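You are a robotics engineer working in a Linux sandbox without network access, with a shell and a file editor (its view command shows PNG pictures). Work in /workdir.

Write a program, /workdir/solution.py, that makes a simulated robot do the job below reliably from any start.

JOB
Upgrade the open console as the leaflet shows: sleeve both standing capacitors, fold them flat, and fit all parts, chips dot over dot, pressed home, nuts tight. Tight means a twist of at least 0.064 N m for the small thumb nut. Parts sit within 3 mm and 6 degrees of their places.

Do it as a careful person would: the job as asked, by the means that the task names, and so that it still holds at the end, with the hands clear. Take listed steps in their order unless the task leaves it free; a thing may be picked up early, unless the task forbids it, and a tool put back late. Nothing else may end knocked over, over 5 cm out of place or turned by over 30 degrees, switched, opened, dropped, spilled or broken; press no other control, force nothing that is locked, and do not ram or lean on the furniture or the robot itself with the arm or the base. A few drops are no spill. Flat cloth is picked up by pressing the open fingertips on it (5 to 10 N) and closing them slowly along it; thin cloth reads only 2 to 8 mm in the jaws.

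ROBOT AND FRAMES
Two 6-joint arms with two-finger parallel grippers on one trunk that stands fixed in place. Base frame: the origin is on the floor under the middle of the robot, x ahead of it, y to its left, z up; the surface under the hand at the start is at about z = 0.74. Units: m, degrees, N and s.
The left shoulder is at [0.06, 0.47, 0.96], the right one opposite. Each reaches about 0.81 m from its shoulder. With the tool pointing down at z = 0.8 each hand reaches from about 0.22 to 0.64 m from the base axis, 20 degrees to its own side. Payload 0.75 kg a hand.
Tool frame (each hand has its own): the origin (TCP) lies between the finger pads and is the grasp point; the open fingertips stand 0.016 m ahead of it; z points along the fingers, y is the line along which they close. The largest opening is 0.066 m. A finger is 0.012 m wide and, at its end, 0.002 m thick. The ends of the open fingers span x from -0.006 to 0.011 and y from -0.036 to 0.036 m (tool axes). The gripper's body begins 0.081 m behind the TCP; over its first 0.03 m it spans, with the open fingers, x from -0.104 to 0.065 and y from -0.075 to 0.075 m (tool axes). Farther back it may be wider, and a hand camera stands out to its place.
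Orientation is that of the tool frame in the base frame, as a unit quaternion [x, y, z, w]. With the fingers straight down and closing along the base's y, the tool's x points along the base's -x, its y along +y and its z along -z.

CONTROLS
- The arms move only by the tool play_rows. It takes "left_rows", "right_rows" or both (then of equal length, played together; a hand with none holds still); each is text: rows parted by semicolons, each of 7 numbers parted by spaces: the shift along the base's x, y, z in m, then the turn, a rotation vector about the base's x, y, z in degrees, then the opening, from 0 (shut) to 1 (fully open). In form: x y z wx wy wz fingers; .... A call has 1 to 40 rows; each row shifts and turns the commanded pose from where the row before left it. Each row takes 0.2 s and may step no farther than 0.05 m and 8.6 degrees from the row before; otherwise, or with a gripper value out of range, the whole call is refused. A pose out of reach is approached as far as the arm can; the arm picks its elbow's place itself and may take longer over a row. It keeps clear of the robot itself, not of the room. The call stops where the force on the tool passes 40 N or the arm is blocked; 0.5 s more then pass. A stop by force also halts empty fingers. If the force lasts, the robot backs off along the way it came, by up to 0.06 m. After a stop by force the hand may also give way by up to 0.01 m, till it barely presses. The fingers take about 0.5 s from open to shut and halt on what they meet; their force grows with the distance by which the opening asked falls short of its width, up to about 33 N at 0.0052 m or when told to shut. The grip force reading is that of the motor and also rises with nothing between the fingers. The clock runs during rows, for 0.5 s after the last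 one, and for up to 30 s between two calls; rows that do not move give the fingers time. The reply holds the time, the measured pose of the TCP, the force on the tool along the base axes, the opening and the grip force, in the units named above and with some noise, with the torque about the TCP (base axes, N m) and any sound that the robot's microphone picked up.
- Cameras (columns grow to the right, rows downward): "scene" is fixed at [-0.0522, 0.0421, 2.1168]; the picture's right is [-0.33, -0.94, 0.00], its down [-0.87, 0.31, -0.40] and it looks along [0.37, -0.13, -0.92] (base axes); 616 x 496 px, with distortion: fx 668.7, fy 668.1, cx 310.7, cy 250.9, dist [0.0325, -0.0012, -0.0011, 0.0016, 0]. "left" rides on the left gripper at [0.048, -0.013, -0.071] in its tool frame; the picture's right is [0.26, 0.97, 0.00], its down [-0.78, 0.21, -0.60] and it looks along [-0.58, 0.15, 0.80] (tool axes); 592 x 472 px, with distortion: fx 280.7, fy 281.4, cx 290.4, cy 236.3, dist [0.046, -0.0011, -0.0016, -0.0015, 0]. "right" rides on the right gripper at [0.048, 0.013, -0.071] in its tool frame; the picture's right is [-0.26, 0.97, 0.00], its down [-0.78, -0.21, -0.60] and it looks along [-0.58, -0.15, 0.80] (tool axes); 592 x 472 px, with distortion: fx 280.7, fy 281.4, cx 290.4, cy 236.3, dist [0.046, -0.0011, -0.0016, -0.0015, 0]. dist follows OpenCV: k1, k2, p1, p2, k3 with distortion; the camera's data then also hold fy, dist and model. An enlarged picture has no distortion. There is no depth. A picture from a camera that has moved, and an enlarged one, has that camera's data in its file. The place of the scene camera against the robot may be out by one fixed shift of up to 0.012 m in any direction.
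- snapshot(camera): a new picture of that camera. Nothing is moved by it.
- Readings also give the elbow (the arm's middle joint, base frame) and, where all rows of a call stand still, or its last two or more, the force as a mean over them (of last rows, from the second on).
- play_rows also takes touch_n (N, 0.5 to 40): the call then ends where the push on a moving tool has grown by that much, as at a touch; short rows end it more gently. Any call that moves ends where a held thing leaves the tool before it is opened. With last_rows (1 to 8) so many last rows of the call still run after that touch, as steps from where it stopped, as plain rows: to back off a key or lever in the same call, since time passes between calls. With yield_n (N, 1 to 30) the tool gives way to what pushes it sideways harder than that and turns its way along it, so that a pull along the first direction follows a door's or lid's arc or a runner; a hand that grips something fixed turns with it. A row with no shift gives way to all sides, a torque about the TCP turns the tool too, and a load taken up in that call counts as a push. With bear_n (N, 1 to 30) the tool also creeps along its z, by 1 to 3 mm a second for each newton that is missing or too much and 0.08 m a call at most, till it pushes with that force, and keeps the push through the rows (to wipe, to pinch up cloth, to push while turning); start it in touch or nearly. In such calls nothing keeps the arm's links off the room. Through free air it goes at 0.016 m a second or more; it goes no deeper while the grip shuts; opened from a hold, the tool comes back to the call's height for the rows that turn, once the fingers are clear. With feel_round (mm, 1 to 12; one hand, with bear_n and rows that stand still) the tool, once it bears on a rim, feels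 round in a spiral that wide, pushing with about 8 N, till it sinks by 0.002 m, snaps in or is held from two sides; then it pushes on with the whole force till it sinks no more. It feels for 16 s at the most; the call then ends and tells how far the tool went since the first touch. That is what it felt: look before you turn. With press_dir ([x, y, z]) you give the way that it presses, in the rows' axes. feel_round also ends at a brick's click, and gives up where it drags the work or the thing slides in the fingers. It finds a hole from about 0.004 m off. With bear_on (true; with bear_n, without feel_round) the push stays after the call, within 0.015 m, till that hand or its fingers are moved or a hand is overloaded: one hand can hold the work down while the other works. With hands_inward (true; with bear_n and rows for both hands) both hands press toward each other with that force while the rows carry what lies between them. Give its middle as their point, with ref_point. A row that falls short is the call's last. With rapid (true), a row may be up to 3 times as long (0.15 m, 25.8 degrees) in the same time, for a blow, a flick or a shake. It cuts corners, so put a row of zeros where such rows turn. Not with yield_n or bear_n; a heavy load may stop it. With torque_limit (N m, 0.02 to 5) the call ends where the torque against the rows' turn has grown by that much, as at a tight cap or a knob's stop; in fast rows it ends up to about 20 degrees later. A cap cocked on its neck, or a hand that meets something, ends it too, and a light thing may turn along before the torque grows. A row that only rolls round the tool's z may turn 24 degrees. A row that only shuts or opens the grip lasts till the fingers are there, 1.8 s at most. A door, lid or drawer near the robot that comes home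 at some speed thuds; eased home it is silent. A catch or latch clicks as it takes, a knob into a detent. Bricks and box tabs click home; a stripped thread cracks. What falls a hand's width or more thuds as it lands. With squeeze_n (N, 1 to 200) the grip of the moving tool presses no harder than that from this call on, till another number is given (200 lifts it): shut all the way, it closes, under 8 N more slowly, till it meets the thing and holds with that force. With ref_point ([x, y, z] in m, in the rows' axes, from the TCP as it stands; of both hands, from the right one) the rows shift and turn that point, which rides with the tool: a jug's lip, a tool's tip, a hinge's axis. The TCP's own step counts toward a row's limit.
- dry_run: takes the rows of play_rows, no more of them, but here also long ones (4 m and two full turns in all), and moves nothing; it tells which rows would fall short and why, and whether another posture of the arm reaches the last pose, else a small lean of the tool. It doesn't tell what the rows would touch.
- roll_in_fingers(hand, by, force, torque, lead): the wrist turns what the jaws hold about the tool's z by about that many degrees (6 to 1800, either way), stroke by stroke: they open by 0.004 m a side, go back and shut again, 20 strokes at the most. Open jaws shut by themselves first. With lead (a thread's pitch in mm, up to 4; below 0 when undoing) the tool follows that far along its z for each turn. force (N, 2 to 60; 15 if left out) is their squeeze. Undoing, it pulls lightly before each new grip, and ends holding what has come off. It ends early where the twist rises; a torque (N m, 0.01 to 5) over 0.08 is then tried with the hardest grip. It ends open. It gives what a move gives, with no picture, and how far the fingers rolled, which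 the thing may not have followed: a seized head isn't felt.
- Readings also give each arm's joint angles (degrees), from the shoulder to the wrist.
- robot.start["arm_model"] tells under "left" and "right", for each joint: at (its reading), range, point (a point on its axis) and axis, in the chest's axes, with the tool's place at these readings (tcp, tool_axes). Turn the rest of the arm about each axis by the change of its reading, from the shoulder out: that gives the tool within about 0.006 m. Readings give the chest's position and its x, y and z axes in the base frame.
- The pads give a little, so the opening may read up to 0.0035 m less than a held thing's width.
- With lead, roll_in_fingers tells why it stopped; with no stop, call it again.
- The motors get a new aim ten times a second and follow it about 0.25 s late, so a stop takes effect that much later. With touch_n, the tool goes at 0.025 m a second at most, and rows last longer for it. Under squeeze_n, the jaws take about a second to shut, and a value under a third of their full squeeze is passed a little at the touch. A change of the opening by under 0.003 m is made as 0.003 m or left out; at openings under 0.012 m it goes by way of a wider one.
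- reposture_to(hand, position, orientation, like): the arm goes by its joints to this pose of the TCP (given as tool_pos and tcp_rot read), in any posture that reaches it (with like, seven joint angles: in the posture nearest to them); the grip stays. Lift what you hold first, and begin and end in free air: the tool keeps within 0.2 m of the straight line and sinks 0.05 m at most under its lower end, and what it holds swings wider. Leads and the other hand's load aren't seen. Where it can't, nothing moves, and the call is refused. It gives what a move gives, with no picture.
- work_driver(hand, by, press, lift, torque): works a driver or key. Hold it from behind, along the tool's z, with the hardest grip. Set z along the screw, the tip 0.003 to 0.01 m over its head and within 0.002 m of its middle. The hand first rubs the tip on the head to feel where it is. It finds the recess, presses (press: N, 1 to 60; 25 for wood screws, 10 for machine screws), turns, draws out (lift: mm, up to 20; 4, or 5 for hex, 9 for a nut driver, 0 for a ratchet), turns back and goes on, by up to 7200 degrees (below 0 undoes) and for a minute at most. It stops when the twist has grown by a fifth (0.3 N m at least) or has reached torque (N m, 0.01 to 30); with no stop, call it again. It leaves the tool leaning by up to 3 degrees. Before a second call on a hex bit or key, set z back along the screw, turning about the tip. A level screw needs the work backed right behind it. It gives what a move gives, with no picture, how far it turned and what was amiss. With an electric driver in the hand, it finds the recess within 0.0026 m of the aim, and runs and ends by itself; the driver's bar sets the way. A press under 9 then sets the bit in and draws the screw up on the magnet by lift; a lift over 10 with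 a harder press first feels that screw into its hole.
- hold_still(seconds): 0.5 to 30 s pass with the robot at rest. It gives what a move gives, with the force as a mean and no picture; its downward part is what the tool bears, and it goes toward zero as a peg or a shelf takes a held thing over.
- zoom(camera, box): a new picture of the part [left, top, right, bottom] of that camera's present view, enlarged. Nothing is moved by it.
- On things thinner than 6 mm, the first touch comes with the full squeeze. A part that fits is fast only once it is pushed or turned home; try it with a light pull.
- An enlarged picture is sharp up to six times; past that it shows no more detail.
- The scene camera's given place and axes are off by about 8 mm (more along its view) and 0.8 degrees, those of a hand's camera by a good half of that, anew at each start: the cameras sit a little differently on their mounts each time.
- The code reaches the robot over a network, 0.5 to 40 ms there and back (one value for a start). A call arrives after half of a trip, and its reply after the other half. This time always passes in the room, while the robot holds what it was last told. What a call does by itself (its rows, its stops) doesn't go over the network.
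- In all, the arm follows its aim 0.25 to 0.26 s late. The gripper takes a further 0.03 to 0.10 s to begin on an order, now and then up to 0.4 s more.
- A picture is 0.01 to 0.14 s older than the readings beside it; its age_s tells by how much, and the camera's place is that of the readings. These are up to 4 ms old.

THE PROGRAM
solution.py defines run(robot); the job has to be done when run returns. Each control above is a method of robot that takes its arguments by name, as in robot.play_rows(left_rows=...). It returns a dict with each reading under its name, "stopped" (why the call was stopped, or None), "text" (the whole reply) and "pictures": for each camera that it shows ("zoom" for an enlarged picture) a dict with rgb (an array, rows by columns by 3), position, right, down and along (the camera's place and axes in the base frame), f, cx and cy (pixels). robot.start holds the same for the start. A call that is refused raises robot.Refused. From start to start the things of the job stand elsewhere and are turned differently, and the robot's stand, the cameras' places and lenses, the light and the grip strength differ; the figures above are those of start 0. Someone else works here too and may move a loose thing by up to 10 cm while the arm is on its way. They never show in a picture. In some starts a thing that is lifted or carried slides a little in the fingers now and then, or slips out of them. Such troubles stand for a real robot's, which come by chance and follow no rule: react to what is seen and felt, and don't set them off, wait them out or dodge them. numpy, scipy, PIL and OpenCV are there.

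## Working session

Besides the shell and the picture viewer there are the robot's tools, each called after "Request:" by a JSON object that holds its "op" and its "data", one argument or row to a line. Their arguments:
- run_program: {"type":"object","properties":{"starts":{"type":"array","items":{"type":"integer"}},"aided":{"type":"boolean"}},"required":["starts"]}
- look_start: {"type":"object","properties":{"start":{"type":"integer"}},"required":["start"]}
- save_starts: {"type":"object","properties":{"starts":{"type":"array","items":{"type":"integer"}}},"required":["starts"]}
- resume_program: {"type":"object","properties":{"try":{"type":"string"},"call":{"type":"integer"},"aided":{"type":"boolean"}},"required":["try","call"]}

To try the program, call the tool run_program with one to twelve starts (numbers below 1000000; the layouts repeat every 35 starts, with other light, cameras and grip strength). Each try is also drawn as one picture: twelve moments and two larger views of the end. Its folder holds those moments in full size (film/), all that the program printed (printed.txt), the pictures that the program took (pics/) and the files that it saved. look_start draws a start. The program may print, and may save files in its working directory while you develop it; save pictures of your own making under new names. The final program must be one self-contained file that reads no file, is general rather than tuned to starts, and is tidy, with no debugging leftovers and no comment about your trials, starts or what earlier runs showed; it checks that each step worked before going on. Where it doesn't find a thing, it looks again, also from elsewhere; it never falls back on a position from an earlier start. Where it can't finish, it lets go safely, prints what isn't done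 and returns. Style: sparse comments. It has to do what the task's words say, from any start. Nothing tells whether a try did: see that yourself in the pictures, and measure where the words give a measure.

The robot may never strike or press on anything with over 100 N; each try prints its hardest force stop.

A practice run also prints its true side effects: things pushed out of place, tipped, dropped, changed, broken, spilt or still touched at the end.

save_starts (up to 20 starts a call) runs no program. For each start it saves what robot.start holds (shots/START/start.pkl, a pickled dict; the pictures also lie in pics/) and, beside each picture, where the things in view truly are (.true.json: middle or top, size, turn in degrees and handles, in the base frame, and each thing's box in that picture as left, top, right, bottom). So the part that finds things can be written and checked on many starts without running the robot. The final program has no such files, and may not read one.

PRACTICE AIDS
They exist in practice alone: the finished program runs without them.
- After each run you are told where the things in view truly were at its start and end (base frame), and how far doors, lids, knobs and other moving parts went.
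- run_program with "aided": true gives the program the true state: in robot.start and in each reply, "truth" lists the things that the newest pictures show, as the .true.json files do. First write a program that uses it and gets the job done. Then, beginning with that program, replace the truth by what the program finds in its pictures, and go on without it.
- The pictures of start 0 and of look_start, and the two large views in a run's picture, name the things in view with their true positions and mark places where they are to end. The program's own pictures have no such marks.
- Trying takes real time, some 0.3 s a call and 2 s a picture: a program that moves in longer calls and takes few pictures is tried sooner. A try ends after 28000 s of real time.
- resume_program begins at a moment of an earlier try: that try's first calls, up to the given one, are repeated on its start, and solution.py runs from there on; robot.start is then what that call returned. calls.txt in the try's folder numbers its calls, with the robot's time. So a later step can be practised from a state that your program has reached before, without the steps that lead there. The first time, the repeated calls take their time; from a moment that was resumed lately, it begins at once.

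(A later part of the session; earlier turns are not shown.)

Request:
{"op": "run_program", "data": {
  "starts": [0,1,3,4,6,7,9,10,12,14,16,19],
  "aided": true
}}

```text
start 0: the program ran to its end; ended at 223 s after 203 calls; force stops 1, the hardest at 40 N; side effects: none; picture: runs/005_start0/film.png
truly, at the start (base frame, m): open console middle [0.434, -0.07, 0.766], turned 89.0 degrees; shrink sleeve middle [0.279, -0.048, 0.744], turned -118.0 degrees; shrink sleeve middle [0.33, 0.32, 0.744], turned -17.0 degrees; nylon spacer middle [0.568, -0.175, 0.751], turned -127.0 degrees; nylon spacer middle [0.587, -0.331, 0.751], turned -92.0 degrees; heat sink middle [0.475, 0.166, 0.757], turned 139.0 degrees; cartridge guide middle [0.555, -0.26, 0.758], turned -90.0 degrees; static memory chip middle [0.368, 0.156, 0.749], turned -117.0 degrees; static memory chip middle [0.534, 0.363, 0.744], turned 52.0 degrees; boot chip middle [0.592, 0.186, 0.753], turned -4.0 degrees; upgrade card middle [0.42, -0.285, 0.761], turned -90.0 degrees; small thumb nut middle [0.328, -0.261, 0.751], turned -75.0 degrees; small thumb nut middle [0.417, -0.473, 0.747], turned 93.0 degrees; graphics chip middle [0.49, -0.255, 0.757], turned -90.0 degrees; modulator lid middle [0.52, 0.245, 0.757], turned -90.0 degrees; jack block middle [0.573, -0.449, 0.753], turned 150.0 degrees
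truly, at the end (base frame, m): open console middle [0.434, -0.07, 0.766], turned 89.0 degrees; shrink sleeve middle [0.279, -0.048, 0.744], turned -118.0 degrees; shrink sleeve middle [0.33, 0.32, 0.744], turned -17.0 degrees; nylon spacer middle [0.568, -0.175, 0.751], turned -127.0 degrees; nylon spacer middle [0.587, -0.331, 0.751], turned -92.0 degrees; heat sink middle [0.475, 0.166, 0.757], turned 139.0 degrees; cartridge guide middle [0.555, -0.26, 0.758], turned -90.0 degrees; static memory chip middle [0.368, 0.156, 0.749], turned -117.0 degrees; static memory chip middle [0.534, 0.363, 0.744], turned 52.0 degrees; boot chip middle [0.592, 0.186, 0.753], turned -4.0 degrees; upgrade card middle [0.42, -0.285, 0.761], turned -90.0 degrees; small thumb nut middle [0.328, -0.261, 0.751], turned -75.0 degrees; small thumb nut middle [0.417, -0.473, 0.747], turned 93.0 degrees; graphics chip middle [0.49, -0.255, 0.757], turned -90.0 degrees; modulator lid middle [0.52, 0.245, 0.757], turned -90.0 degrees; jack block middle [0.573, -0.449, 0.753], turned 150.0 degrees
begin 13:57:12
STOP stopped in row 8 (left hand): the force on the tool passed its limit at 40 N (the readings are from after the stop); the commanded pose is now the measured one
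end 14:04:34 441.95272159576416 20.977036705

start 1: the program crashed; ended at 57 s after 56 calls; force stops 0; side effects: none; picture: runs/005_start1/film.png
truly, at the start (base frame, m): open console middle [0.475, -0.05, 0.766], turned -90.0 degrees; shrink sleeve middle [0.583, 0.131, 0.749], turned 0.0 degrees; shrink sleeve middle [0.326, 0.247, 0.749], turned -9.0 degrees; nylon spacer middle [0.368, -0.084, 0.751], turned 176.0 degrees; nylon spacer middle [0.342, -0.296, 0.751], turned -4.0 degrees; heat sink middle [0.583, 0.162, 0.757], turned -30.0 degrees; cartridge guide middle [0.555, -0.26, 0.758], turned -90.0 degrees; static memory chip middle [0.269, 0.07, 0.744], turned 153.0 degrees; static memory chip middle [0.295, 0.297, 0.748], turned 99.0 degrees; boot chip middle [0.367, 0.338, 0.744], turned 30.0 degrees; upgrade card middle [0.415, -0.329, 0.758], turned 74.0 degrees; small thumb nut middle [0.328, -0.26, 0.751], turned -107.0 degrees; small thumb nut middle [0.453, -0.479, 0.747], turned -61.0 degrees; graphics chip middle [0.49, -0.255, 0.757], turned -90.0 degrees; modulator lid middle [0.52, 0.245, 0.757], turned -90.0 degrees; jack block middle [0.572, -0.375, 0.758], turned -49.0 degrees
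truly, at the end (base frame, m): open console middle [0.475, -0.05, 0.766], turned -90.0 degrees; shrink sleeve middle [0.583, 0.131, 0.749], turned 0.0 degrees; shrink sleeve middle [0.326, 0.247, 0.749], turned -9.0 degrees; nylon spacer middle [0.368, -0.084, 0.751], turned 176.0 degrees; nylon spacer middle [0.342, -0.296, 0.751], turned -4.0 degrees; heat sink middle [0.583, 0.162, 0.757], turned -30.0 degrees; cartridge guide middle [0.555, -0.26, 0.758], turned -90.0 degrees; static memory chip middle [0.269, 0.07, 0.744], turned 153.0 degrees; static memory chip middle [0.295, 0.297, 0.748], turned 99.0 degrees; boot chip middle [0.367, 0.338, 0.744], turned 30.0 degrees; upgrade card middle [0.415, -0.329, 0.758], turned 74.0 degrees; small thumb nut middle [0.328, -0.26, 0.751], turned -107.0 degrees; small thumb nut middle [0.453, -0.479, 0.747], turned -61.0 degrees; graphics chip middle [0.49, -0.255, 0.757], turned -90.0 degrees; modulator lid middle [0.52, 0.245, 0.757], turned -90.0 degrees; jack block middle [0.572, -0.375, 0.758], turned -49.0 degrees
begin 13:55:56
Traceback (most recent call last):
  File "solution.py", line 59, in run
    a.goq(up(a.cmd,0.05));a.goq(T(Ry(np.pi)@Ry(0.35),[0.42,-SG[h]*0.52,0.88]))
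    ~~~~~^^^^^^^^^^^^^^^^
  File "/workdir/dev/k0.py", line 52, in goq
    Ms=[s.cmd]+[fk(s.h,a+(b-a)*k/n) for k in range(1,n+1)]
                          ~^~
TypeError: unsupported operand type(s) for -: 'NoneType' and 'float'

start 3: the program crashed; ended at 52 s after 42 calls; force stops 0; side effects: none; picture: runs/005_start3/film.png
truly, at the start (base frame, m): open console middle [0.525, -0.1, 0.766], turned -90.0 degrees; shrink sleeve middle [0.324, -0.004, 0.744], turned -100.0 degrees; shrink sleeve middle [0.636, 0.13, 0.749], turned 5.0 degrees; nylon spacer middle [0.396, -0.137, 0.751], turned -166.0 degrees; nylon spacer middle [0.367, -0.329, 0.751], turned 121.0 degrees; heat sink middle [0.523, 0.099, 0.757], turned 3.0 degrees; cartridge guide middle [0.603, -0.337, 0.758], turned -111.0 degrees; static memory chip middle [0.376, 0.092, 0.749], turned -116.0 degrees; static memory chip middle [0.682, 0.194, 0.744], turned -111.0 degrees; boot chip middle [0.443, 0.259, 0.755], turned 36.0 degrees; upgrade card middle [0.47, -0.335, 0.761], turned -90.0 degrees; small thumb nut middle [0.405, -0.323, 0.751], turned 170.0 degrees; small thumb nut middle [0.34, -0.498, 0.747], turned -7.0 degrees; graphics chip middle [0.54, -0.305, 0.757], turned -90.0 degrees; modulator lid middle [0.57, 0.195, 0.757], turned -90.0 degrees; jack block middle [0.445, -0.525, 0.753], turned -159.0 degrees
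truly, at the end (base frame, m): open console middle [0.525, -0.1, 0.766], turned -90.0 degrees; shrink sleeve middle [0.324, -0.004, 0.744], turned -100.0 degrees; shrink sleeve middle [0.636, 0.13, 0.749], turned 5.0 degrees; nylon spacer middle [0.367, -0.329, 0.751], turned 121.0 degrees; heat sink middle [0.523, 0.099, 0.757], turned 3.0 degrees; cartridge guide middle [0.603, -0.337, 0.758], turned -111.0 degrees; static memory chip middle [0.376, 0.092, 0.749], turned -116.0 degrees; static memory chip middle [0.682, 0.194, 0.744], turned -111.0 degrees; boot chip middle [0.443, 0.259, 0.755], turned 36.0 degrees; upgrade card middle [0.47, -0.335, 0.761], turned -90.0 degrees; small thumb nut middle [0.405, -0.323, 0.751], turned 170.0 degrees; small thumb nut middle [0.34, -0.498, 0.747], turned -7.0 degrees; graphics chip middle [0.54, -0.305, 0.757], turned -90.0 degrees; modulator lid middle [0.57, 0.195, 0.757], turned -90.0 degrees; jack block middle [0.445, -0.525, 0.753], turned -159.0 degrees; standing brown capacitor middle [0.527, -0.048, 0.785], turned to 0.0 degrees (shut 0.0, open 90.0)
truly, parts that move: standing brown capacitor turns from 0 (shut) to 90 (open) degrees: 0 at the start, 0 to 0 on the way, 0 at the end
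begin 13:55:58
Traceback (most recent call last):
  File "solution.py", line 36, in run
    r=a.rows([fk(h,q)]*(1+j%2))
  File "/workdir/dev/k0.py", line 40, in rows
    s.r=s.robot.play_rows(**{s.h+'_rows':';'.join(out)},**kw)
        ~~~~~~~~~~~~~~~~~^^^^^^^^^^^^^^^^^^^^^^^^^^^^^^^^^^^^
Refused: row 1 steps farther than a row can; nothing moved

start 4: the program ran to its end; ended at 209 s after 199 calls; force stops 1, the hardest at 53 N; side effects: none; picture: runs/005_start4/film.png
truly, at the start (base frame, m): open console middle [0.472, -0.07, 0.766], turned 95.0 degrees; shrink sleeve middle [0.295, 0.104, 0.744], turned -94.0 degrees; shrink sleeve middle [0.358, 0.232, 0.749], turned 17.0 degrees; nylon spacer middle [0.323, 0.025, 0.751], turned 3.0 degrees; nylon spacer middle [0.316, -0.346, 0.751], turned -47.0 degrees; heat sink middle [0.584, 0.105, 0.757], turned 85.0 degrees; cartridge guide middle [0.555, -0.31, 0.758], turned -90.0 degrees; static memory chip middle [0.486, 0.114, 0.749], turned 163.0 degrees; static memory chip middle [0.279, 0.248, 0.744], turned 63.0 degrees; boot chip middle [0.571, 0.29, 0.744], turned -159.0 degrees; upgrade card middle [0.453, -0.314, 0.753], turned 107.0 degrees; small thumb nut middle [0.295, -0.38, 0.747], turned 88.0 degrees; graphics chip middle [0.29, -0.306, 0.751], turned 147.0 degrees; modulator lid middle [0.52, 0.195, 0.757], turned -90.0 degrees; jack block middle [0.464, -0.42, 0.758], turned -149.0 degrees; standing brown capacitor middle [0.474, -0.122, 0.785], turned to 0.0 degrees (shut 0.0, open 90.0)
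truly, at the end (base frame, m): open console middle [0.472, -0.07, 0.766], turned 95.0 degrees; shrink sleeve middle [0.295, 0.104, 0.744], turned -94.0 degrees; shrink sleeve middle [0.358, 0.232, 0.749], turned 17.0 degrees; nylon spacer middle [0.323, 0.025, 0.751], turned 3.0 degrees; nylon spacer middle [0.316, -0.346, 0.751], turned -47.0 degrees; heat sink middle [0.584, 0.105, 0.757], turned 85.0 degrees; cartridge guide middle [0.555, -0.31, 0.758], turned -90.0 degrees; static memory chip middle [0.486, 0.114, 0.749], turned 163.0 degrees; static memory chip middle [0.279, 0.248, 0.744], turned 63.0 degrees; boot chip middle [0.571, 0.29, 0.744], turned -159.0 degrees; upgrade card middle [0.453, -0.314, 0.753], turned 107.0 degrees; small thumb nut middle [0.295, -0.38, 0.747], turned 88.0 degrees; small thumb nut middle [0.529, -0.48, 0.747], turned 177.0 degrees; graphics chip middle [0.29, -0.306, 0.751], turned 147.0 degrees; modulator lid middle [0.52, 0.195, 0.757], turned -90.0 degrees; jack block middle [0.464, -0.42, 0.758], turned -149.0 degrees
truly, parts that move: standing brown capacitor turns from 0 (shut) to 90 (open) degrees: 0 at the start, 0 to 0 on the way, 0 at the end; standing blue capacitor turns from 0 (shut) to 90 (open) degrees: 0 at the start, 0 to 0 on the way, 0 at the end
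begin 13:55:58
STOP stopped in row 12 (left hand): the force on the tool passed its limit at 53 N (the readings are from after the stop); the commanded pose is now the measured one
end 14:02:49 411.13469409942627 20.279440694

start 6: the program ran to its end; ended at 229 s after 203 calls; force stops 2, the hardest at 46 N; side effects: none; picture: runs/005_start6/film.png
truly, at the start (base frame, m): open console middle [0.475, -0.1, 0.766], turned -90.0 degrees; shrink sleeve middle [0.299, 0.106, 0.744], turned -75.0 degrees; shrink sleeve middle [0.54, 0.138, 0.749], turned 5.0 degrees; nylon spacer middle [0.418, -0.256, 0.751], turned 176.0 degrees; nylon spacer middle [0.525, -0.364, 0.751], turned -162.0 degrees; heat sink middle [0.576, 0.092, 0.757], turned 158.0 degrees; cartridge guide middle [0.555, -0.31, 0.758], turned -90.0 degrees; static memory chip middle [0.463, 0.095, 0.749], turned -26.0 degrees; static memory chip middle [0.448, 0.152, 0.749], turned 52.0 degrees; boot chip middle [0.328, 0.186, 0.75], turned -163.0 degrees; upgrade card middle [0.42, -0.335, 0.761], turned -90.0 degrees; small thumb nut middle [0.47, -0.368, 0.751], turned -155.0 degrees; small thumb nut middle [0.389, -0.509, 0.747], turned 31.0 degrees; graphics chip middle [0.277, -0.32, 0.744], turned -85.0 degrees; modulator lid middle [0.52, 0.195, 0.757], turned -90.0 degrees; jack block middle [0.453, -0.512, 0.753], turned -150.0 degrees
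truly, at the end (base frame, m): open console middle [0.475, -0.1, 0.766], turned -90.0 degrees; shrink sleeve middle [0.299, 0.106, 0.744], turned -75.0 degrees; shrink sleeve middle [0.54, 0.138, 0.749], turned 5.0 degrees; nylon spacer middle [0.418, -0.256, 0.751], turned 176.0 degrees; nylon spacer middle [0.525, -0.364, 0.751], turned -162.0 degrees; heat sink middle [0.576, 0.092, 0.757], turned 158.0 degrees; cartridge guide middle [0.555, -0.31, 0.758], turned -90.0 degrees; static memory chip middle [0.463, 0.095, 0.749], turned -26.0 degrees; static memory chip middle [0.448, 0.152, 0.749], turned 52.0 degrees; boot chip middle [0.328, 0.186, 0.75], turned -163.0 degrees; upgrade card middle [0.42, -0.335, 0.761], turned -90.0 degrees; small thumb nut middle [0.47, -0.368, 0.751], turned -155.0 degrees; small thumb nut middle [0.389, -0.509, 0.747], turned 31.0 degrees; graphics chip middle [0.277, -0.32, 0.744], turned -85.0 degrees; modulator lid middle [0.52, 0.195, 0.757], turned -90.0 degrees; jack block middle [0.453, -0.512, 0.753], turned -150.0 degrees
begin 13:57:16
STOP stopped in row 7 (left hand): the force on the tool passed its limit at 46 N (the readings are from after the stop); the commanded pose is now the measured one
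STOP stopped in row 3 (left hand): the force on the tool passed its limit at 40 N (the readings are from after the stop); the commanded pose is now the measured one
end 14:04:20 423.99999809265137 21.039651946

start 7: the program crashed; ended at 94 s after 84 calls; force stops 0; side effects: none; picture: runs/005_start7/film.png
truly, at the start (base frame, m): open console middle [0.475, -0.05, 0.766], turned -90.0 degrees; shrink sleeve middle [0.268, -0.06, 0.744], turned 108.0 degrees; shrink sleeve middle [0.548, 0.176, 0.749], turned -10.0 degrees; nylon spacer middle [0.331, 0.033, 0.751], turned 100.0 degrees; nylon spacer middle [0.595, -0.28, 0.751], turned -52.0 degrees; heat sink middle [0.492, 0.133, 0.757], turned -127.0 degrees; cartridge guide middle [0.555, -0.26, 0.758], turned -90.0 degrees; static memory chip middle [0.403, 0.146, 0.749], turned 72.0 degrees; static memory chip middle [0.345, 0.209, 0.749], turned -25.0 degrees; boot chip middle [0.614, 0.216, 0.748], turned 76.0 degrees; upgrade card middle [0.444, -0.274, 0.753], turned -90.0 degrees; small thumb nut middle [0.36, -0.271, 0.751], turned 71.0 degrees; small thumb nut middle [0.469, -0.468, 0.747], turned -162.0 degrees; graphics chip middle [0.49, -0.255, 0.757], turned -90.0 degrees; modulator lid middle [0.52, 0.245, 0.757], turned -90.0 degrees; jack block middle [0.41, -0.373, 0.758], turned 48.0 degrees
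truly, at the end (base frame, m): open console middle [0.475, -0.05, 0.766], turned -90.0 degrees; shrink sleeve middle [0.268, -0.06, 0.744], turned 108.0 degrees; shrink sleeve middle [0.548, 0.176, 0.749], turned -10.0 degrees; nylon spacer middle [0.331, 0.033, 0.751], turned 100.0 degrees; nylon spacer middle [0.595, -0.28, 0.751], turned -52.0 degrees; heat sink middle [0.492, 0.133, 0.757], turned -127.0 degrees; cartridge guide middle [0.555, -0.26, 0.758], turned -90.0 degrees; static memory chip middle [0.403, 0.146, 0.749], turned 72.0 degrees; static memory chip middle [0.345, 0.209, 0.749], turned -25.0 degrees; boot chip middle [0.614, 0.216, 0.748], turned 76.0 degrees; upgrade card middle [0.444, -0.274, 0.753], turned -90.0 degrees; small thumb nut middle [0.36, -0.271, 0.751], turned 71.0 degrees; small thumb nut middle [0.469, -0.468, 0.747], turned -162.0 degrees; graphics chip middle [0.49, -0.255, 0.757], turned -90.0 degrees; modulator lid middle [0.52, 0.245, 0.757], turned -90.0 degrees; jack block middle [0.41, -0.373, 0.758], turned 48.0 degrees
begin 13:56:38
Traceback (most recent call last):
  File "solution.py", line 59, in run
    a.goq(up(a.cmd,0.05));a.goq(T(Ry(np.pi)@Ry(0.35),[0.42,-SG[h]*0.52,0.88]))
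    ~~~~~^^^^^^^^^^^^^^^^
  File "/workdir/dev/k0.py", line 52, in goq
    Ms=[s.cmd]+[fk(s.h,a+(b-a)*k/n) for k in range(1,n+1)]
                          ~^~
TypeError: unsupported operand type(s) for -: 'NoneType' and 'float'

start 9: the program ran to its end; ended at 208 s after 179 calls; force stops 0; side effects: none; picture: runs/005_start9/film.png
truly, at the start (base frame, m): open console middle [0.475, -0.05, 0.766], turned -90.0 degrees; shrink sleeve middle [0.278, -0.164, 0.744], turned -67.0 degrees; shrink sleeve middle [0.493, 0.286, 0.749], turned -9.0 degrees; nylon spacer middle [0.286, 0.099, 0.746], turned 127.0 degrees; nylon spacer middle [0.315, -0.302, 0.751], turned -78.0 degrees; heat sink middle [0.573, 0.162, 0.757], turned 45.0 degrees; cartridge guide middle [0.555, -0.26, 0.758], turned -90.0 degrees; static memory chip middle [0.269, 0.173, 0.744], turned 178.0 degrees; static memory chip middle [0.311, 0.257, 0.754], turned -12.0 degrees; boot chip middle [0.535, 0.308, 0.751], turned -169.0 degrees; upgrade card middle [0.42, -0.285, 0.761], turned -90.0 degrees; small thumb nut middle [0.354, -0.285, 0.751], turned 124.0 degrees; small thumb nut middle [0.344, -0.46, 0.747], turned -119.0 degrees; graphics chip middle [0.49, -0.255, 0.757], turned -90.0 degrees; modulator lid middle [0.52, 0.245, 0.757], turned -90.0 degrees; jack block middle [0.54, -0.387, 0.758], turned 85.0 degrees
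truly, at the end (base frame, m): open console middle [0.475, -0.05, 0.766], turned -90.0 degrees; shrink sleeve middle [0.278, -0.164, 0.744], turned -67.0 degrees; nylon spacer middle [0.286, 0.099, 0.746], turned 127.0 degrees; nylon spacer middle [0.315, -0.302, 0.751], turned -78.0 degrees; heat sink middle [0.573, 0.162, 0.757], turned 45.0 degrees; cartridge guide middle [0.555, -0.26, 0.758], turned -90.0 degrees; static memory chip middle [0.269, 0.173, 0.744], turned 178.0 degrees; static memory chip middle [0.311, 0.257, 0.754], turned -12.0 degrees; boot chip middle [0.535, 0.308, 0.751], turned -169.0 degrees; upgrade card middle [0.42, -0.285, 0.761], turned -90.0 degrees; small thumb nut middle [0.354, -0.285, 0.751], turned 124.0 degrees; small thumb nut middle [0.344, -0.46, 0.747], turned -119.0 degrees; graphics chip middle [0.49, -0.255, 0.757], turned -90.0 degrees; modulator lid middle [0.52, 0.245, 0.757], turned -90.0 degrees; jack block middle [0.54, -0.387, 0.758], turned 85.0 degrees
truly, parts that move: standing brown capacitor turns from 0 (shut) to 90 (open) degrees: 0 at the start, 0 to 0 on the way, 0 at the end; standing blue capacitor turns from 0 (shut) to 90 (open) degrees: 0 at the start, 0 to 0 on the way, 0 at the end
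begin 13:56:36
end 14:03:17 401.5132918357849 20.487814206

start 10: the program ran to its end; ended at 183 s after 171 calls; force stops 0; side effects: none; picture: runs/005_start10/film.png
truly, at the start (base frame, m): open console middle [0.525, -0.05, 0.766], turned -90.0 degrees; shrink sleeve middle [0.331, 0.012, 0.744], turned -43.0 degrees; shrink sleeve middle [0.643, 0.187, 0.749], turned -10.0 degrees; nylon spacer middle [0.403, -0.122, 0.751], turned -8.0 degrees; nylon spacer middle [0.518, -0.323, 0.751], turned 77.0 degrees; heat sink middle [0.32, 0.083, 0.752], turned -10.0 degrees; cartridge guide middle [0.605, -0.26, 0.758], turned -90.0 degrees; static memory chip middle [0.324, 0.164, 0.744], turned 64.0 degrees; static memory chip middle [0.537, 0.172, 0.749], turned 76.0 degrees; boot chip middle [0.41, 0.199, 0.749], turned 22.0 degrees; upgrade card middle [0.47, -0.285, 0.761], turned -90.0 degrees; small thumb nut middle [0.371, -0.26, 0.751], turned -89.0 degrees; small thumb nut middle [0.496, -0.456, 0.747], turned 43.0 degrees; graphics chip middle [0.547, -0.232, 0.756], turned 26.0 degrees; modulator lid middle [0.57, 0.245, 0.757], turned -90.0 degrees; jack block middle [0.633, -0.353, 0.759], turned 84.0 degrees
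truly, at the end (base frame, m): open console middle [0.525, -0.05, 0.766], turned -90.0 degrees; shrink sleeve middle [0.331, 0.012, 0.744], turned -43.0 degrees; shrink sleeve middle [0.643, 0.187, 0.749], turned -10.0 degrees; nylon spacer middle [0.403, -0.122, 0.751], turned -8.0 degrees; nylon spacer middle [0.518, -0.323, 0.751], turned 77.0 degrees; heat sink middle [0.32, 0.083, 0.752], turned -10.0 degrees; cartridge guide middle [0.605, -0.26, 0.758], turned -90.0 degrees; static memory chip middle [0.324, 0.164, 0.744], turned 64.0 degrees; static memory chip middle [0.537, 0.172, 0.749], turned 76.0 degrees; boot chip middle [0.41, 0.199, 0.749], turned 22.0 degrees; upgrade card middle [0.47, -0.285, 0.761], turned -90.0 degrees; small thumb nut middle [0.371, -0.26, 0.751], turned -89.0 degrees; small thumb nut middle [0.496, -0.456, 0.747], turned 43.0 degrees; graphics chip middle [0.547, -0.232, 0.756], turned 26.0 degrees; modulator lid middle [0.57, 0.245, 0.757], turned -90.0 degrees; jack block middle [0.633, -0.353, 0.759], turned 84.0 degrees
begin 13:57:11
end 14:03:12 361.0252048969269 19.479330081

start 12: the program ran to its end; ended at 257 s after 223 calls; force stops 0; side effects: none; picture: runs/005_start12/film.png
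truly, at the start (base frame, m): open console middle [0.475, -0.05, 0.766], turned -90.0 degrees; shrink sleeve middle [0.396, 0.151, 0.749], turned -1.0 degrees; shrink sleeve middle [0.384, 0.219, 0.749], turned 4.0 degrees; nylon spacer middle [0.329, -0.166, 0.751], turned 67.0 degrees; nylon spacer middle [0.465, -0.326, 0.751], turned -64.0 degrees; heat sink middle [0.543, 0.153, 0.757], turned -71.0 degrees; cartridge guide middle [0.555, -0.26, 0.758], turned -90.0 degrees; static memory chip middle [0.43, 0.15, 0.757], turned -90.0 degrees; static memory chip middle [0.597, 0.194, 0.752], turned -103.0 degrees; boot chip middle [0.439, 0.333, 0.744], turned 16.0 degrees; upgrade card middle [0.307, -0.277, 0.759], turned 123.0 degrees; small thumb nut middle [0.525, -0.327, 0.751], turned 107.0 degrees; small thumb nut middle [0.488, -0.443, 0.747], turned -98.0 degrees; graphics chip middle [0.423, -0.255, 0.754], turned -11.0 degrees; modulator lid middle [0.52, 0.245, 0.757], turned -90.0 degrees; jack block middle [0.317, -0.387, 0.759], turned -179.0 degrees
truly, at the end (base frame, m): open console middle [0.475, -0.05, 0.766], turned -90.0 degrees; shrink sleeve middle [0.396, 0.151, 0.749], turned -1.0 degrees; shrink sleeve middle [0.384, 0.219, 0.749], turned 4.0 degrees; nylon spacer middle [0.329, -0.166, 0.751], turned 67.0 degrees; nylon spacer middle [0.465, -0.326, 0.751], turned -64.0 degrees; heat sink middle [0.543, 0.153, 0.757], turned -71.0 degrees; cartridge guide middle [0.555, -0.26, 0.758], turned -90.0 degrees; static memory chip middle [0.43, 0.15, 0.757], turned -90.0 degrees; static memory chip middle [0.597, 0.194, 0.752], turned -103.0 degrees; boot chip middle [0.439, 0.333, 0.744], turned 16.0 degrees; upgrade card middle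 [0.307, -0.277, 0.759], turned 123.0 degrees; small thumb nut middle [0.525, -0.327, 0.751], turned 107.0 degrees; small thumb nut middle [0.488, -0.443, 0.747], turned -98.0 degrees; graphics chip middle [0.423, -0.255, 0.754], turned -11.0 degrees; modulator lid middle [0.52, 0.245, 0.757], turned -90.0 degrees; jack block middle [0.317, -0.387, 0.759], turned -179.0 degrees
begin 13:57:15
end 14:05:01 465.8844382762909 22.285059389

start 14: the program ran to its end; ended at 209 s after 195 calls; force stops 0; side effects: none; picture: runs/005_start14/film.png
truly, at the start (base frame, m): open console middle [0.525, -0.05, 0.766], turned -90.0 degrees; shrink sleeve middle [0.332, 0.089, 0.744], turned 140.0 degrees; shrink sleeve middle [0.578, 0.288, 0.749], turned 0.0 degrees; nylon spacer middle [0.344, -0.202, 0.746], turned -119.0 degrees; nylon spacer middle [0.349, -0.266, 0.746], turned 139.0 degrees; heat sink middle [0.318, 0.015, 0.752], turned -136.0 degrees; cartridge guide middle [0.598, -0.319, 0.758], turned -1.0 degrees; static memory chip middle [0.323, -0.045, 0.744], turned -12.0 degrees; static memory chip middle [0.345, 0.207, 0.744], turned -85.0 degrees; boot chip middle [0.45, 0.368, 0.744], turned 51.0 degrees; upgrade card middle [0.47, -0.285, 0.761], turned -90.0 degrees; small thumb nut middle [0.404, -0.288, 0.751], turned -44.0 degrees; small thumb nut middle [0.517, -0.385, 0.751], turned -156.0 degrees; graphics chip middle [0.578, -0.233, 0.749], turned 160.0 degrees; modulator lid middle [0.57, 0.245, 0.757], turned -90.0 degrees; jack block middle [0.515, -0.457, 0.753], turned -22.0 degrees
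truly, at the end (base frame, m): open console middle [0.525, -0.05, 0.766], turned -90.0 degrees; shrink sleeve middle [0.332, 0.089, 0.744], turned 140.0 degrees; shrink sleeve middle [0.578, 0.288, 0.749], turned 0.0 degrees; nylon spacer middle [0.344, -0.202, 0.746], turned -119.0 degrees; nylon spacer middle [0.349, -0.266, 0.746], turned 139.0 degrees; heat sink middle [0.318, 0.015, 0.752], turned -136.0 degrees; cartridge guide middle [0.598, -0.319, 0.758], turned -1.0 degrees; static memory chip middle [0.323, -0.045, 0.744], turned -12.0 degrees; static memory chip middle [0.345, 0.207, 0.744], turned -85.0 degrees; boot chip middle [0.45, 0.368, 0.744], turned 51.0 degrees; upgrade card middle [0.47, -0.285, 0.761], turned -90.0 degrees; small thumb nut middle [0.404, -0.288, 0.751], turned -44.0 degrees; small thumb nut middle [0.517, -0.385, 0.751], turned -156.0 degrees; graphics chip middle [0.578, -0.233, 0.749], turned 160.0 degrees; modulator lid middle [0.57, 0.245, 0.757], turned -90.0 degrees; jack block middle [0.515, -0.457, 0.753], turned -22.0 degrees
begin 13:55:58
end 14:02:48 410.2476499080658 19.668388565

start 16: the program ran to its end; ended at 227 s after 207 calls; force stops 0; side effects: none; picture: runs/005_start16/film.png
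truly, at the start (base frame, m): open console middle [0.432, -0.03, 0.766], turned -88.0 degrees; shrink sleeve middle [0.28, 0.034, 0.744], turned -27.0 degrees; shrink sleeve middle [0.298, 0.195, 0.744], turned 14.0 degrees; nylon spacer middle [0.365, -0.198, 0.751], turned 66.0 degrees; nylon spacer middle [0.293, -0.295, 0.746], turned -139.0 degrees; heat sink middle [0.584, 0.135, 0.757], turned -2.0 degrees; cartridge guide middle [0.569, -0.274, 0.758], turned -90.0 degrees; static memory chip middle [0.325, 0.135, 0.754], turned -179.0 degrees; static memory chip middle [0.515, 0.168, 0.749], turned 124.0 degrees; boot chip middle [0.391, 0.28, 0.752], turned -64.0 degrees; upgrade card middle [0.485, -0.293, 0.759], turned 15.0 degrees; small thumb nut middle [0.394, -0.325, 0.751], turned -36.0 degrees; small thumb nut middle [0.46, -0.399, 0.751], turned 79.0 degrees; graphics chip middle [0.283, -0.193, 0.744], turned -164.0 degrees; modulator lid middle [0.534, 0.231, 0.757], turned -90.0 degrees; jack block middle [0.513, -0.462, 0.753], turned -115.0 degrees
truly, at the end (base frame, m): open console middle [0.432, -0.03, 0.766], turned -88.0 degrees; shrink sleeve middle [0.28, 0.034, 0.744], turned -27.0 degrees; shrink sleeve middle [0.298, 0.195, 0.744], turned 14.0 degrees; nylon spacer middle [0.365, -0.198, 0.751], turned 66.0 degrees; nylon spacer middle [0.293, -0.295, 0.746], turned -139.0 degrees; heat sink middle [0.584, 0.135, 0.757], turned -2.0 degrees; static memory chip middle [0.325, 0.135, 0.754], turned -179.0 degrees; static memory chip middle [0.515, 0.168, 0.749], turned 124.0 degrees; boot chip middle [0.391, 0.28, 0.752], turned -64.0 degrees; upgrade card middle [0.485, -0.293, 0.759], turned 15.0 degrees; small thumb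 nut middle [0.394, -0.325, 0.751], turned -36.0 degrees; small thumb nut middle [0.46, -0.399, 0.751], turned 79.0 degrees; graphics chip middle [0.283, -0.193, 0.744], turned -164.0 degrees; modulator lid middle [0.534, 0.231, 0.757], turned -90.0 degrees; jack block middle [0.513, -0.462, 0.753], turned -115.0 degrees
begin 13:56:29
end 14:03:48 438.9350025653839 21.327706361

start 19: the program ran to its end; ended at 205 s after 191 calls; force stops 1, the hardest at 40 N; side effects: none; picture: runs/005_start19/film.png
truly, at the start (base frame, m): open console middle [0.475, -0.05, 0.766], turned -90.0 degrees; shrink sleeve middle [0.392, 0.151, 0.749], turned 6.0 degrees; shrink sleeve middle [0.348, 0.285, 0.749], turned 4.0 degrees; nylon spacer middle [0.33, 0.054, 0.751], turned 39.0 degrees; nylon spacer middle [0.376, -0.272, 0.751], turned -168.0 degrees; heat sink middle [0.506, 0.133, 0.757], turned -179.0 degrees; cartridge guide middle [0.555, -0.26, 0.758], turned -90.0 degrees; static memory chip middle [0.435, 0.164, 0.755], turned 1.0 degrees; static memory chip middle [0.508, 0.303, 0.754], turned -43.0 degrees; boot chip middle [0.591, 0.303, 0.754], turned 65.0 degrees; upgrade card middle [0.316, -0.322, 0.758], turned 4.0 degrees; small thumb nut middle [0.462, -0.272, 0.751], turned -90.0 degrees; graphics chip middle [0.519, -0.256, 0.749], turned 100.0 degrees; modulator lid middle [0.52, 0.245, 0.757], turned -90.0 degrees; jack block middle [0.33, -0.46, 0.753], turned 116.0 degrees; standing blue capacitor middle [0.477, 0.034, 0.785], turned to 0.0 degrees (shut 0.0, open 90.0)
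truly, at the end (base frame, m): open console middle [0.475, -0.05, 0.766], turned -90.0 degrees; shrink sleeve middle [0.392, 0.151, 0.749], turned 6.0 degrees; shrink sleeve middle [0.348, 0.285, 0.749], turned 4.0 degrees; nylon spacer middle [0.33, 0.054, 0.751], turned 39.0 degrees; nylon spacer middle [0.376, -0.272, 0.751], turned -168.0 degrees; heat sink middle [0.506, 0.133, 0.757], turned -179.0 degrees; cartridge guide middle [0.555, -0.26, 0.758], turned -90.0 degrees; static memory chip middle [0.435, 0.164, 0.755], turned 1.0 degrees; static memory chip middle [0.508, 0.303, 0.754], turned -43.0 degrees; boot chip middle [0.591, 0.303, 0.754], turned 65.0 degrees; upgrade card middle [0.316, -0.322, 0.758], turned 4.0 degrees; small thumb nut middle [0.462, -0.272, 0.751], turned -90.0 degrees; small thumb nut middle [0.285, -0.396, 0.747], turned 160.0 degrees; graphics chip middle [0.519, -0.256, 0.749], turned 100.0 degrees; modulator lid middle [0.52, 0.245, 0.757], turned -90.0 degrees; jack block middle [0.33, -0.46, 0.753], turned 116.0 degrees
truly, parts that move: standing blue capacitor turns from 0 (shut) to 90 (open) degrees: 0 at the start, 0 to 0 on the way, 0 at the end; standing brown capacitor turns from 0 (shut) to 90 (open) degrees: 0 at the start, 0 to 0 on the way, 0 at the end
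begin 13:56:35
STOP stopped in row 7 (left hand): the force on the tool passed its limit at 40 N (the readings are from after the stop); the commanded pose is now the measured one
end 14:03:33 417.9943654537201 19.835250108
```

```bash
cd /workdir && ls -R src dev runs | head -100 && wc -l src/*.py dev/*.py
```

```text
dev:
__pycache__
ba.py
board0.py
dv.py
k0.py
sfm.py
show.py
t1.py
t2.py
t3.py

dev/__pycache__:
k0.cpython-313.pyc

runs:
002_start0
003_start0
004_start15
004_start5
004_start8
005_start0
005_start1
005_start10
005_start12
005_start14
005_start16
005_start19
005_start3
005_start4
005_start6
005_start7
005_start9

runs/002_start0:
calls.txt
film
film.png
pics
printed.txt
solution.py

runs/002_start0/film:
00_0s.png
01_0s.png
02_0s.png
03_2s.png
04_2s.png
05_2s.png
06_2s.png
07_2s.png
08_2s.png
09_2s.png
10_2s.png
11_2s.png

runs/002_start0/pics:
000_left.json
000_left.png
000_right.json
000_right.png
000_scene.json
000_scene.png
001_zoom.json
001_zoom.png
002_zoom.json
002_zoom.png
003_zoom.json
003_zoom.png
004_zoom.json
004_zoom.png
005_zoom.json
005_zoom.png
006_zoom.json
006_zoom.png
007_zoom.json
007_zoom.png
009_scene.json
009_scene.png
010_zoom.json
010_zoom.png
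011_zoom.json
011_zoom.png
012_zoom.json
012_zoom.png
013_zoom.json
013_zoom.png
014_zoom.json
014_zoom.png
015_zoom.json
015_zoom.png
016_zoom.json
016_zoom.png
017_zoom.json
017_zoom.png

runs/003_start0:
calls.txt
film
film.png
   72 src/a_base.py
  254 src/b_shape.py
   53 src/c_models.py
   71 src/d_arm.py
   48 dev/ba.py
   40 dev/board0.py
   21 dev/dv.py
   94 dev/k0.py
   12 dev/sfm.py
    8 dev/show.py
   29 dev/t1.py
   23 dev/t2.py
   12 dev/t3.py
  737 total
```

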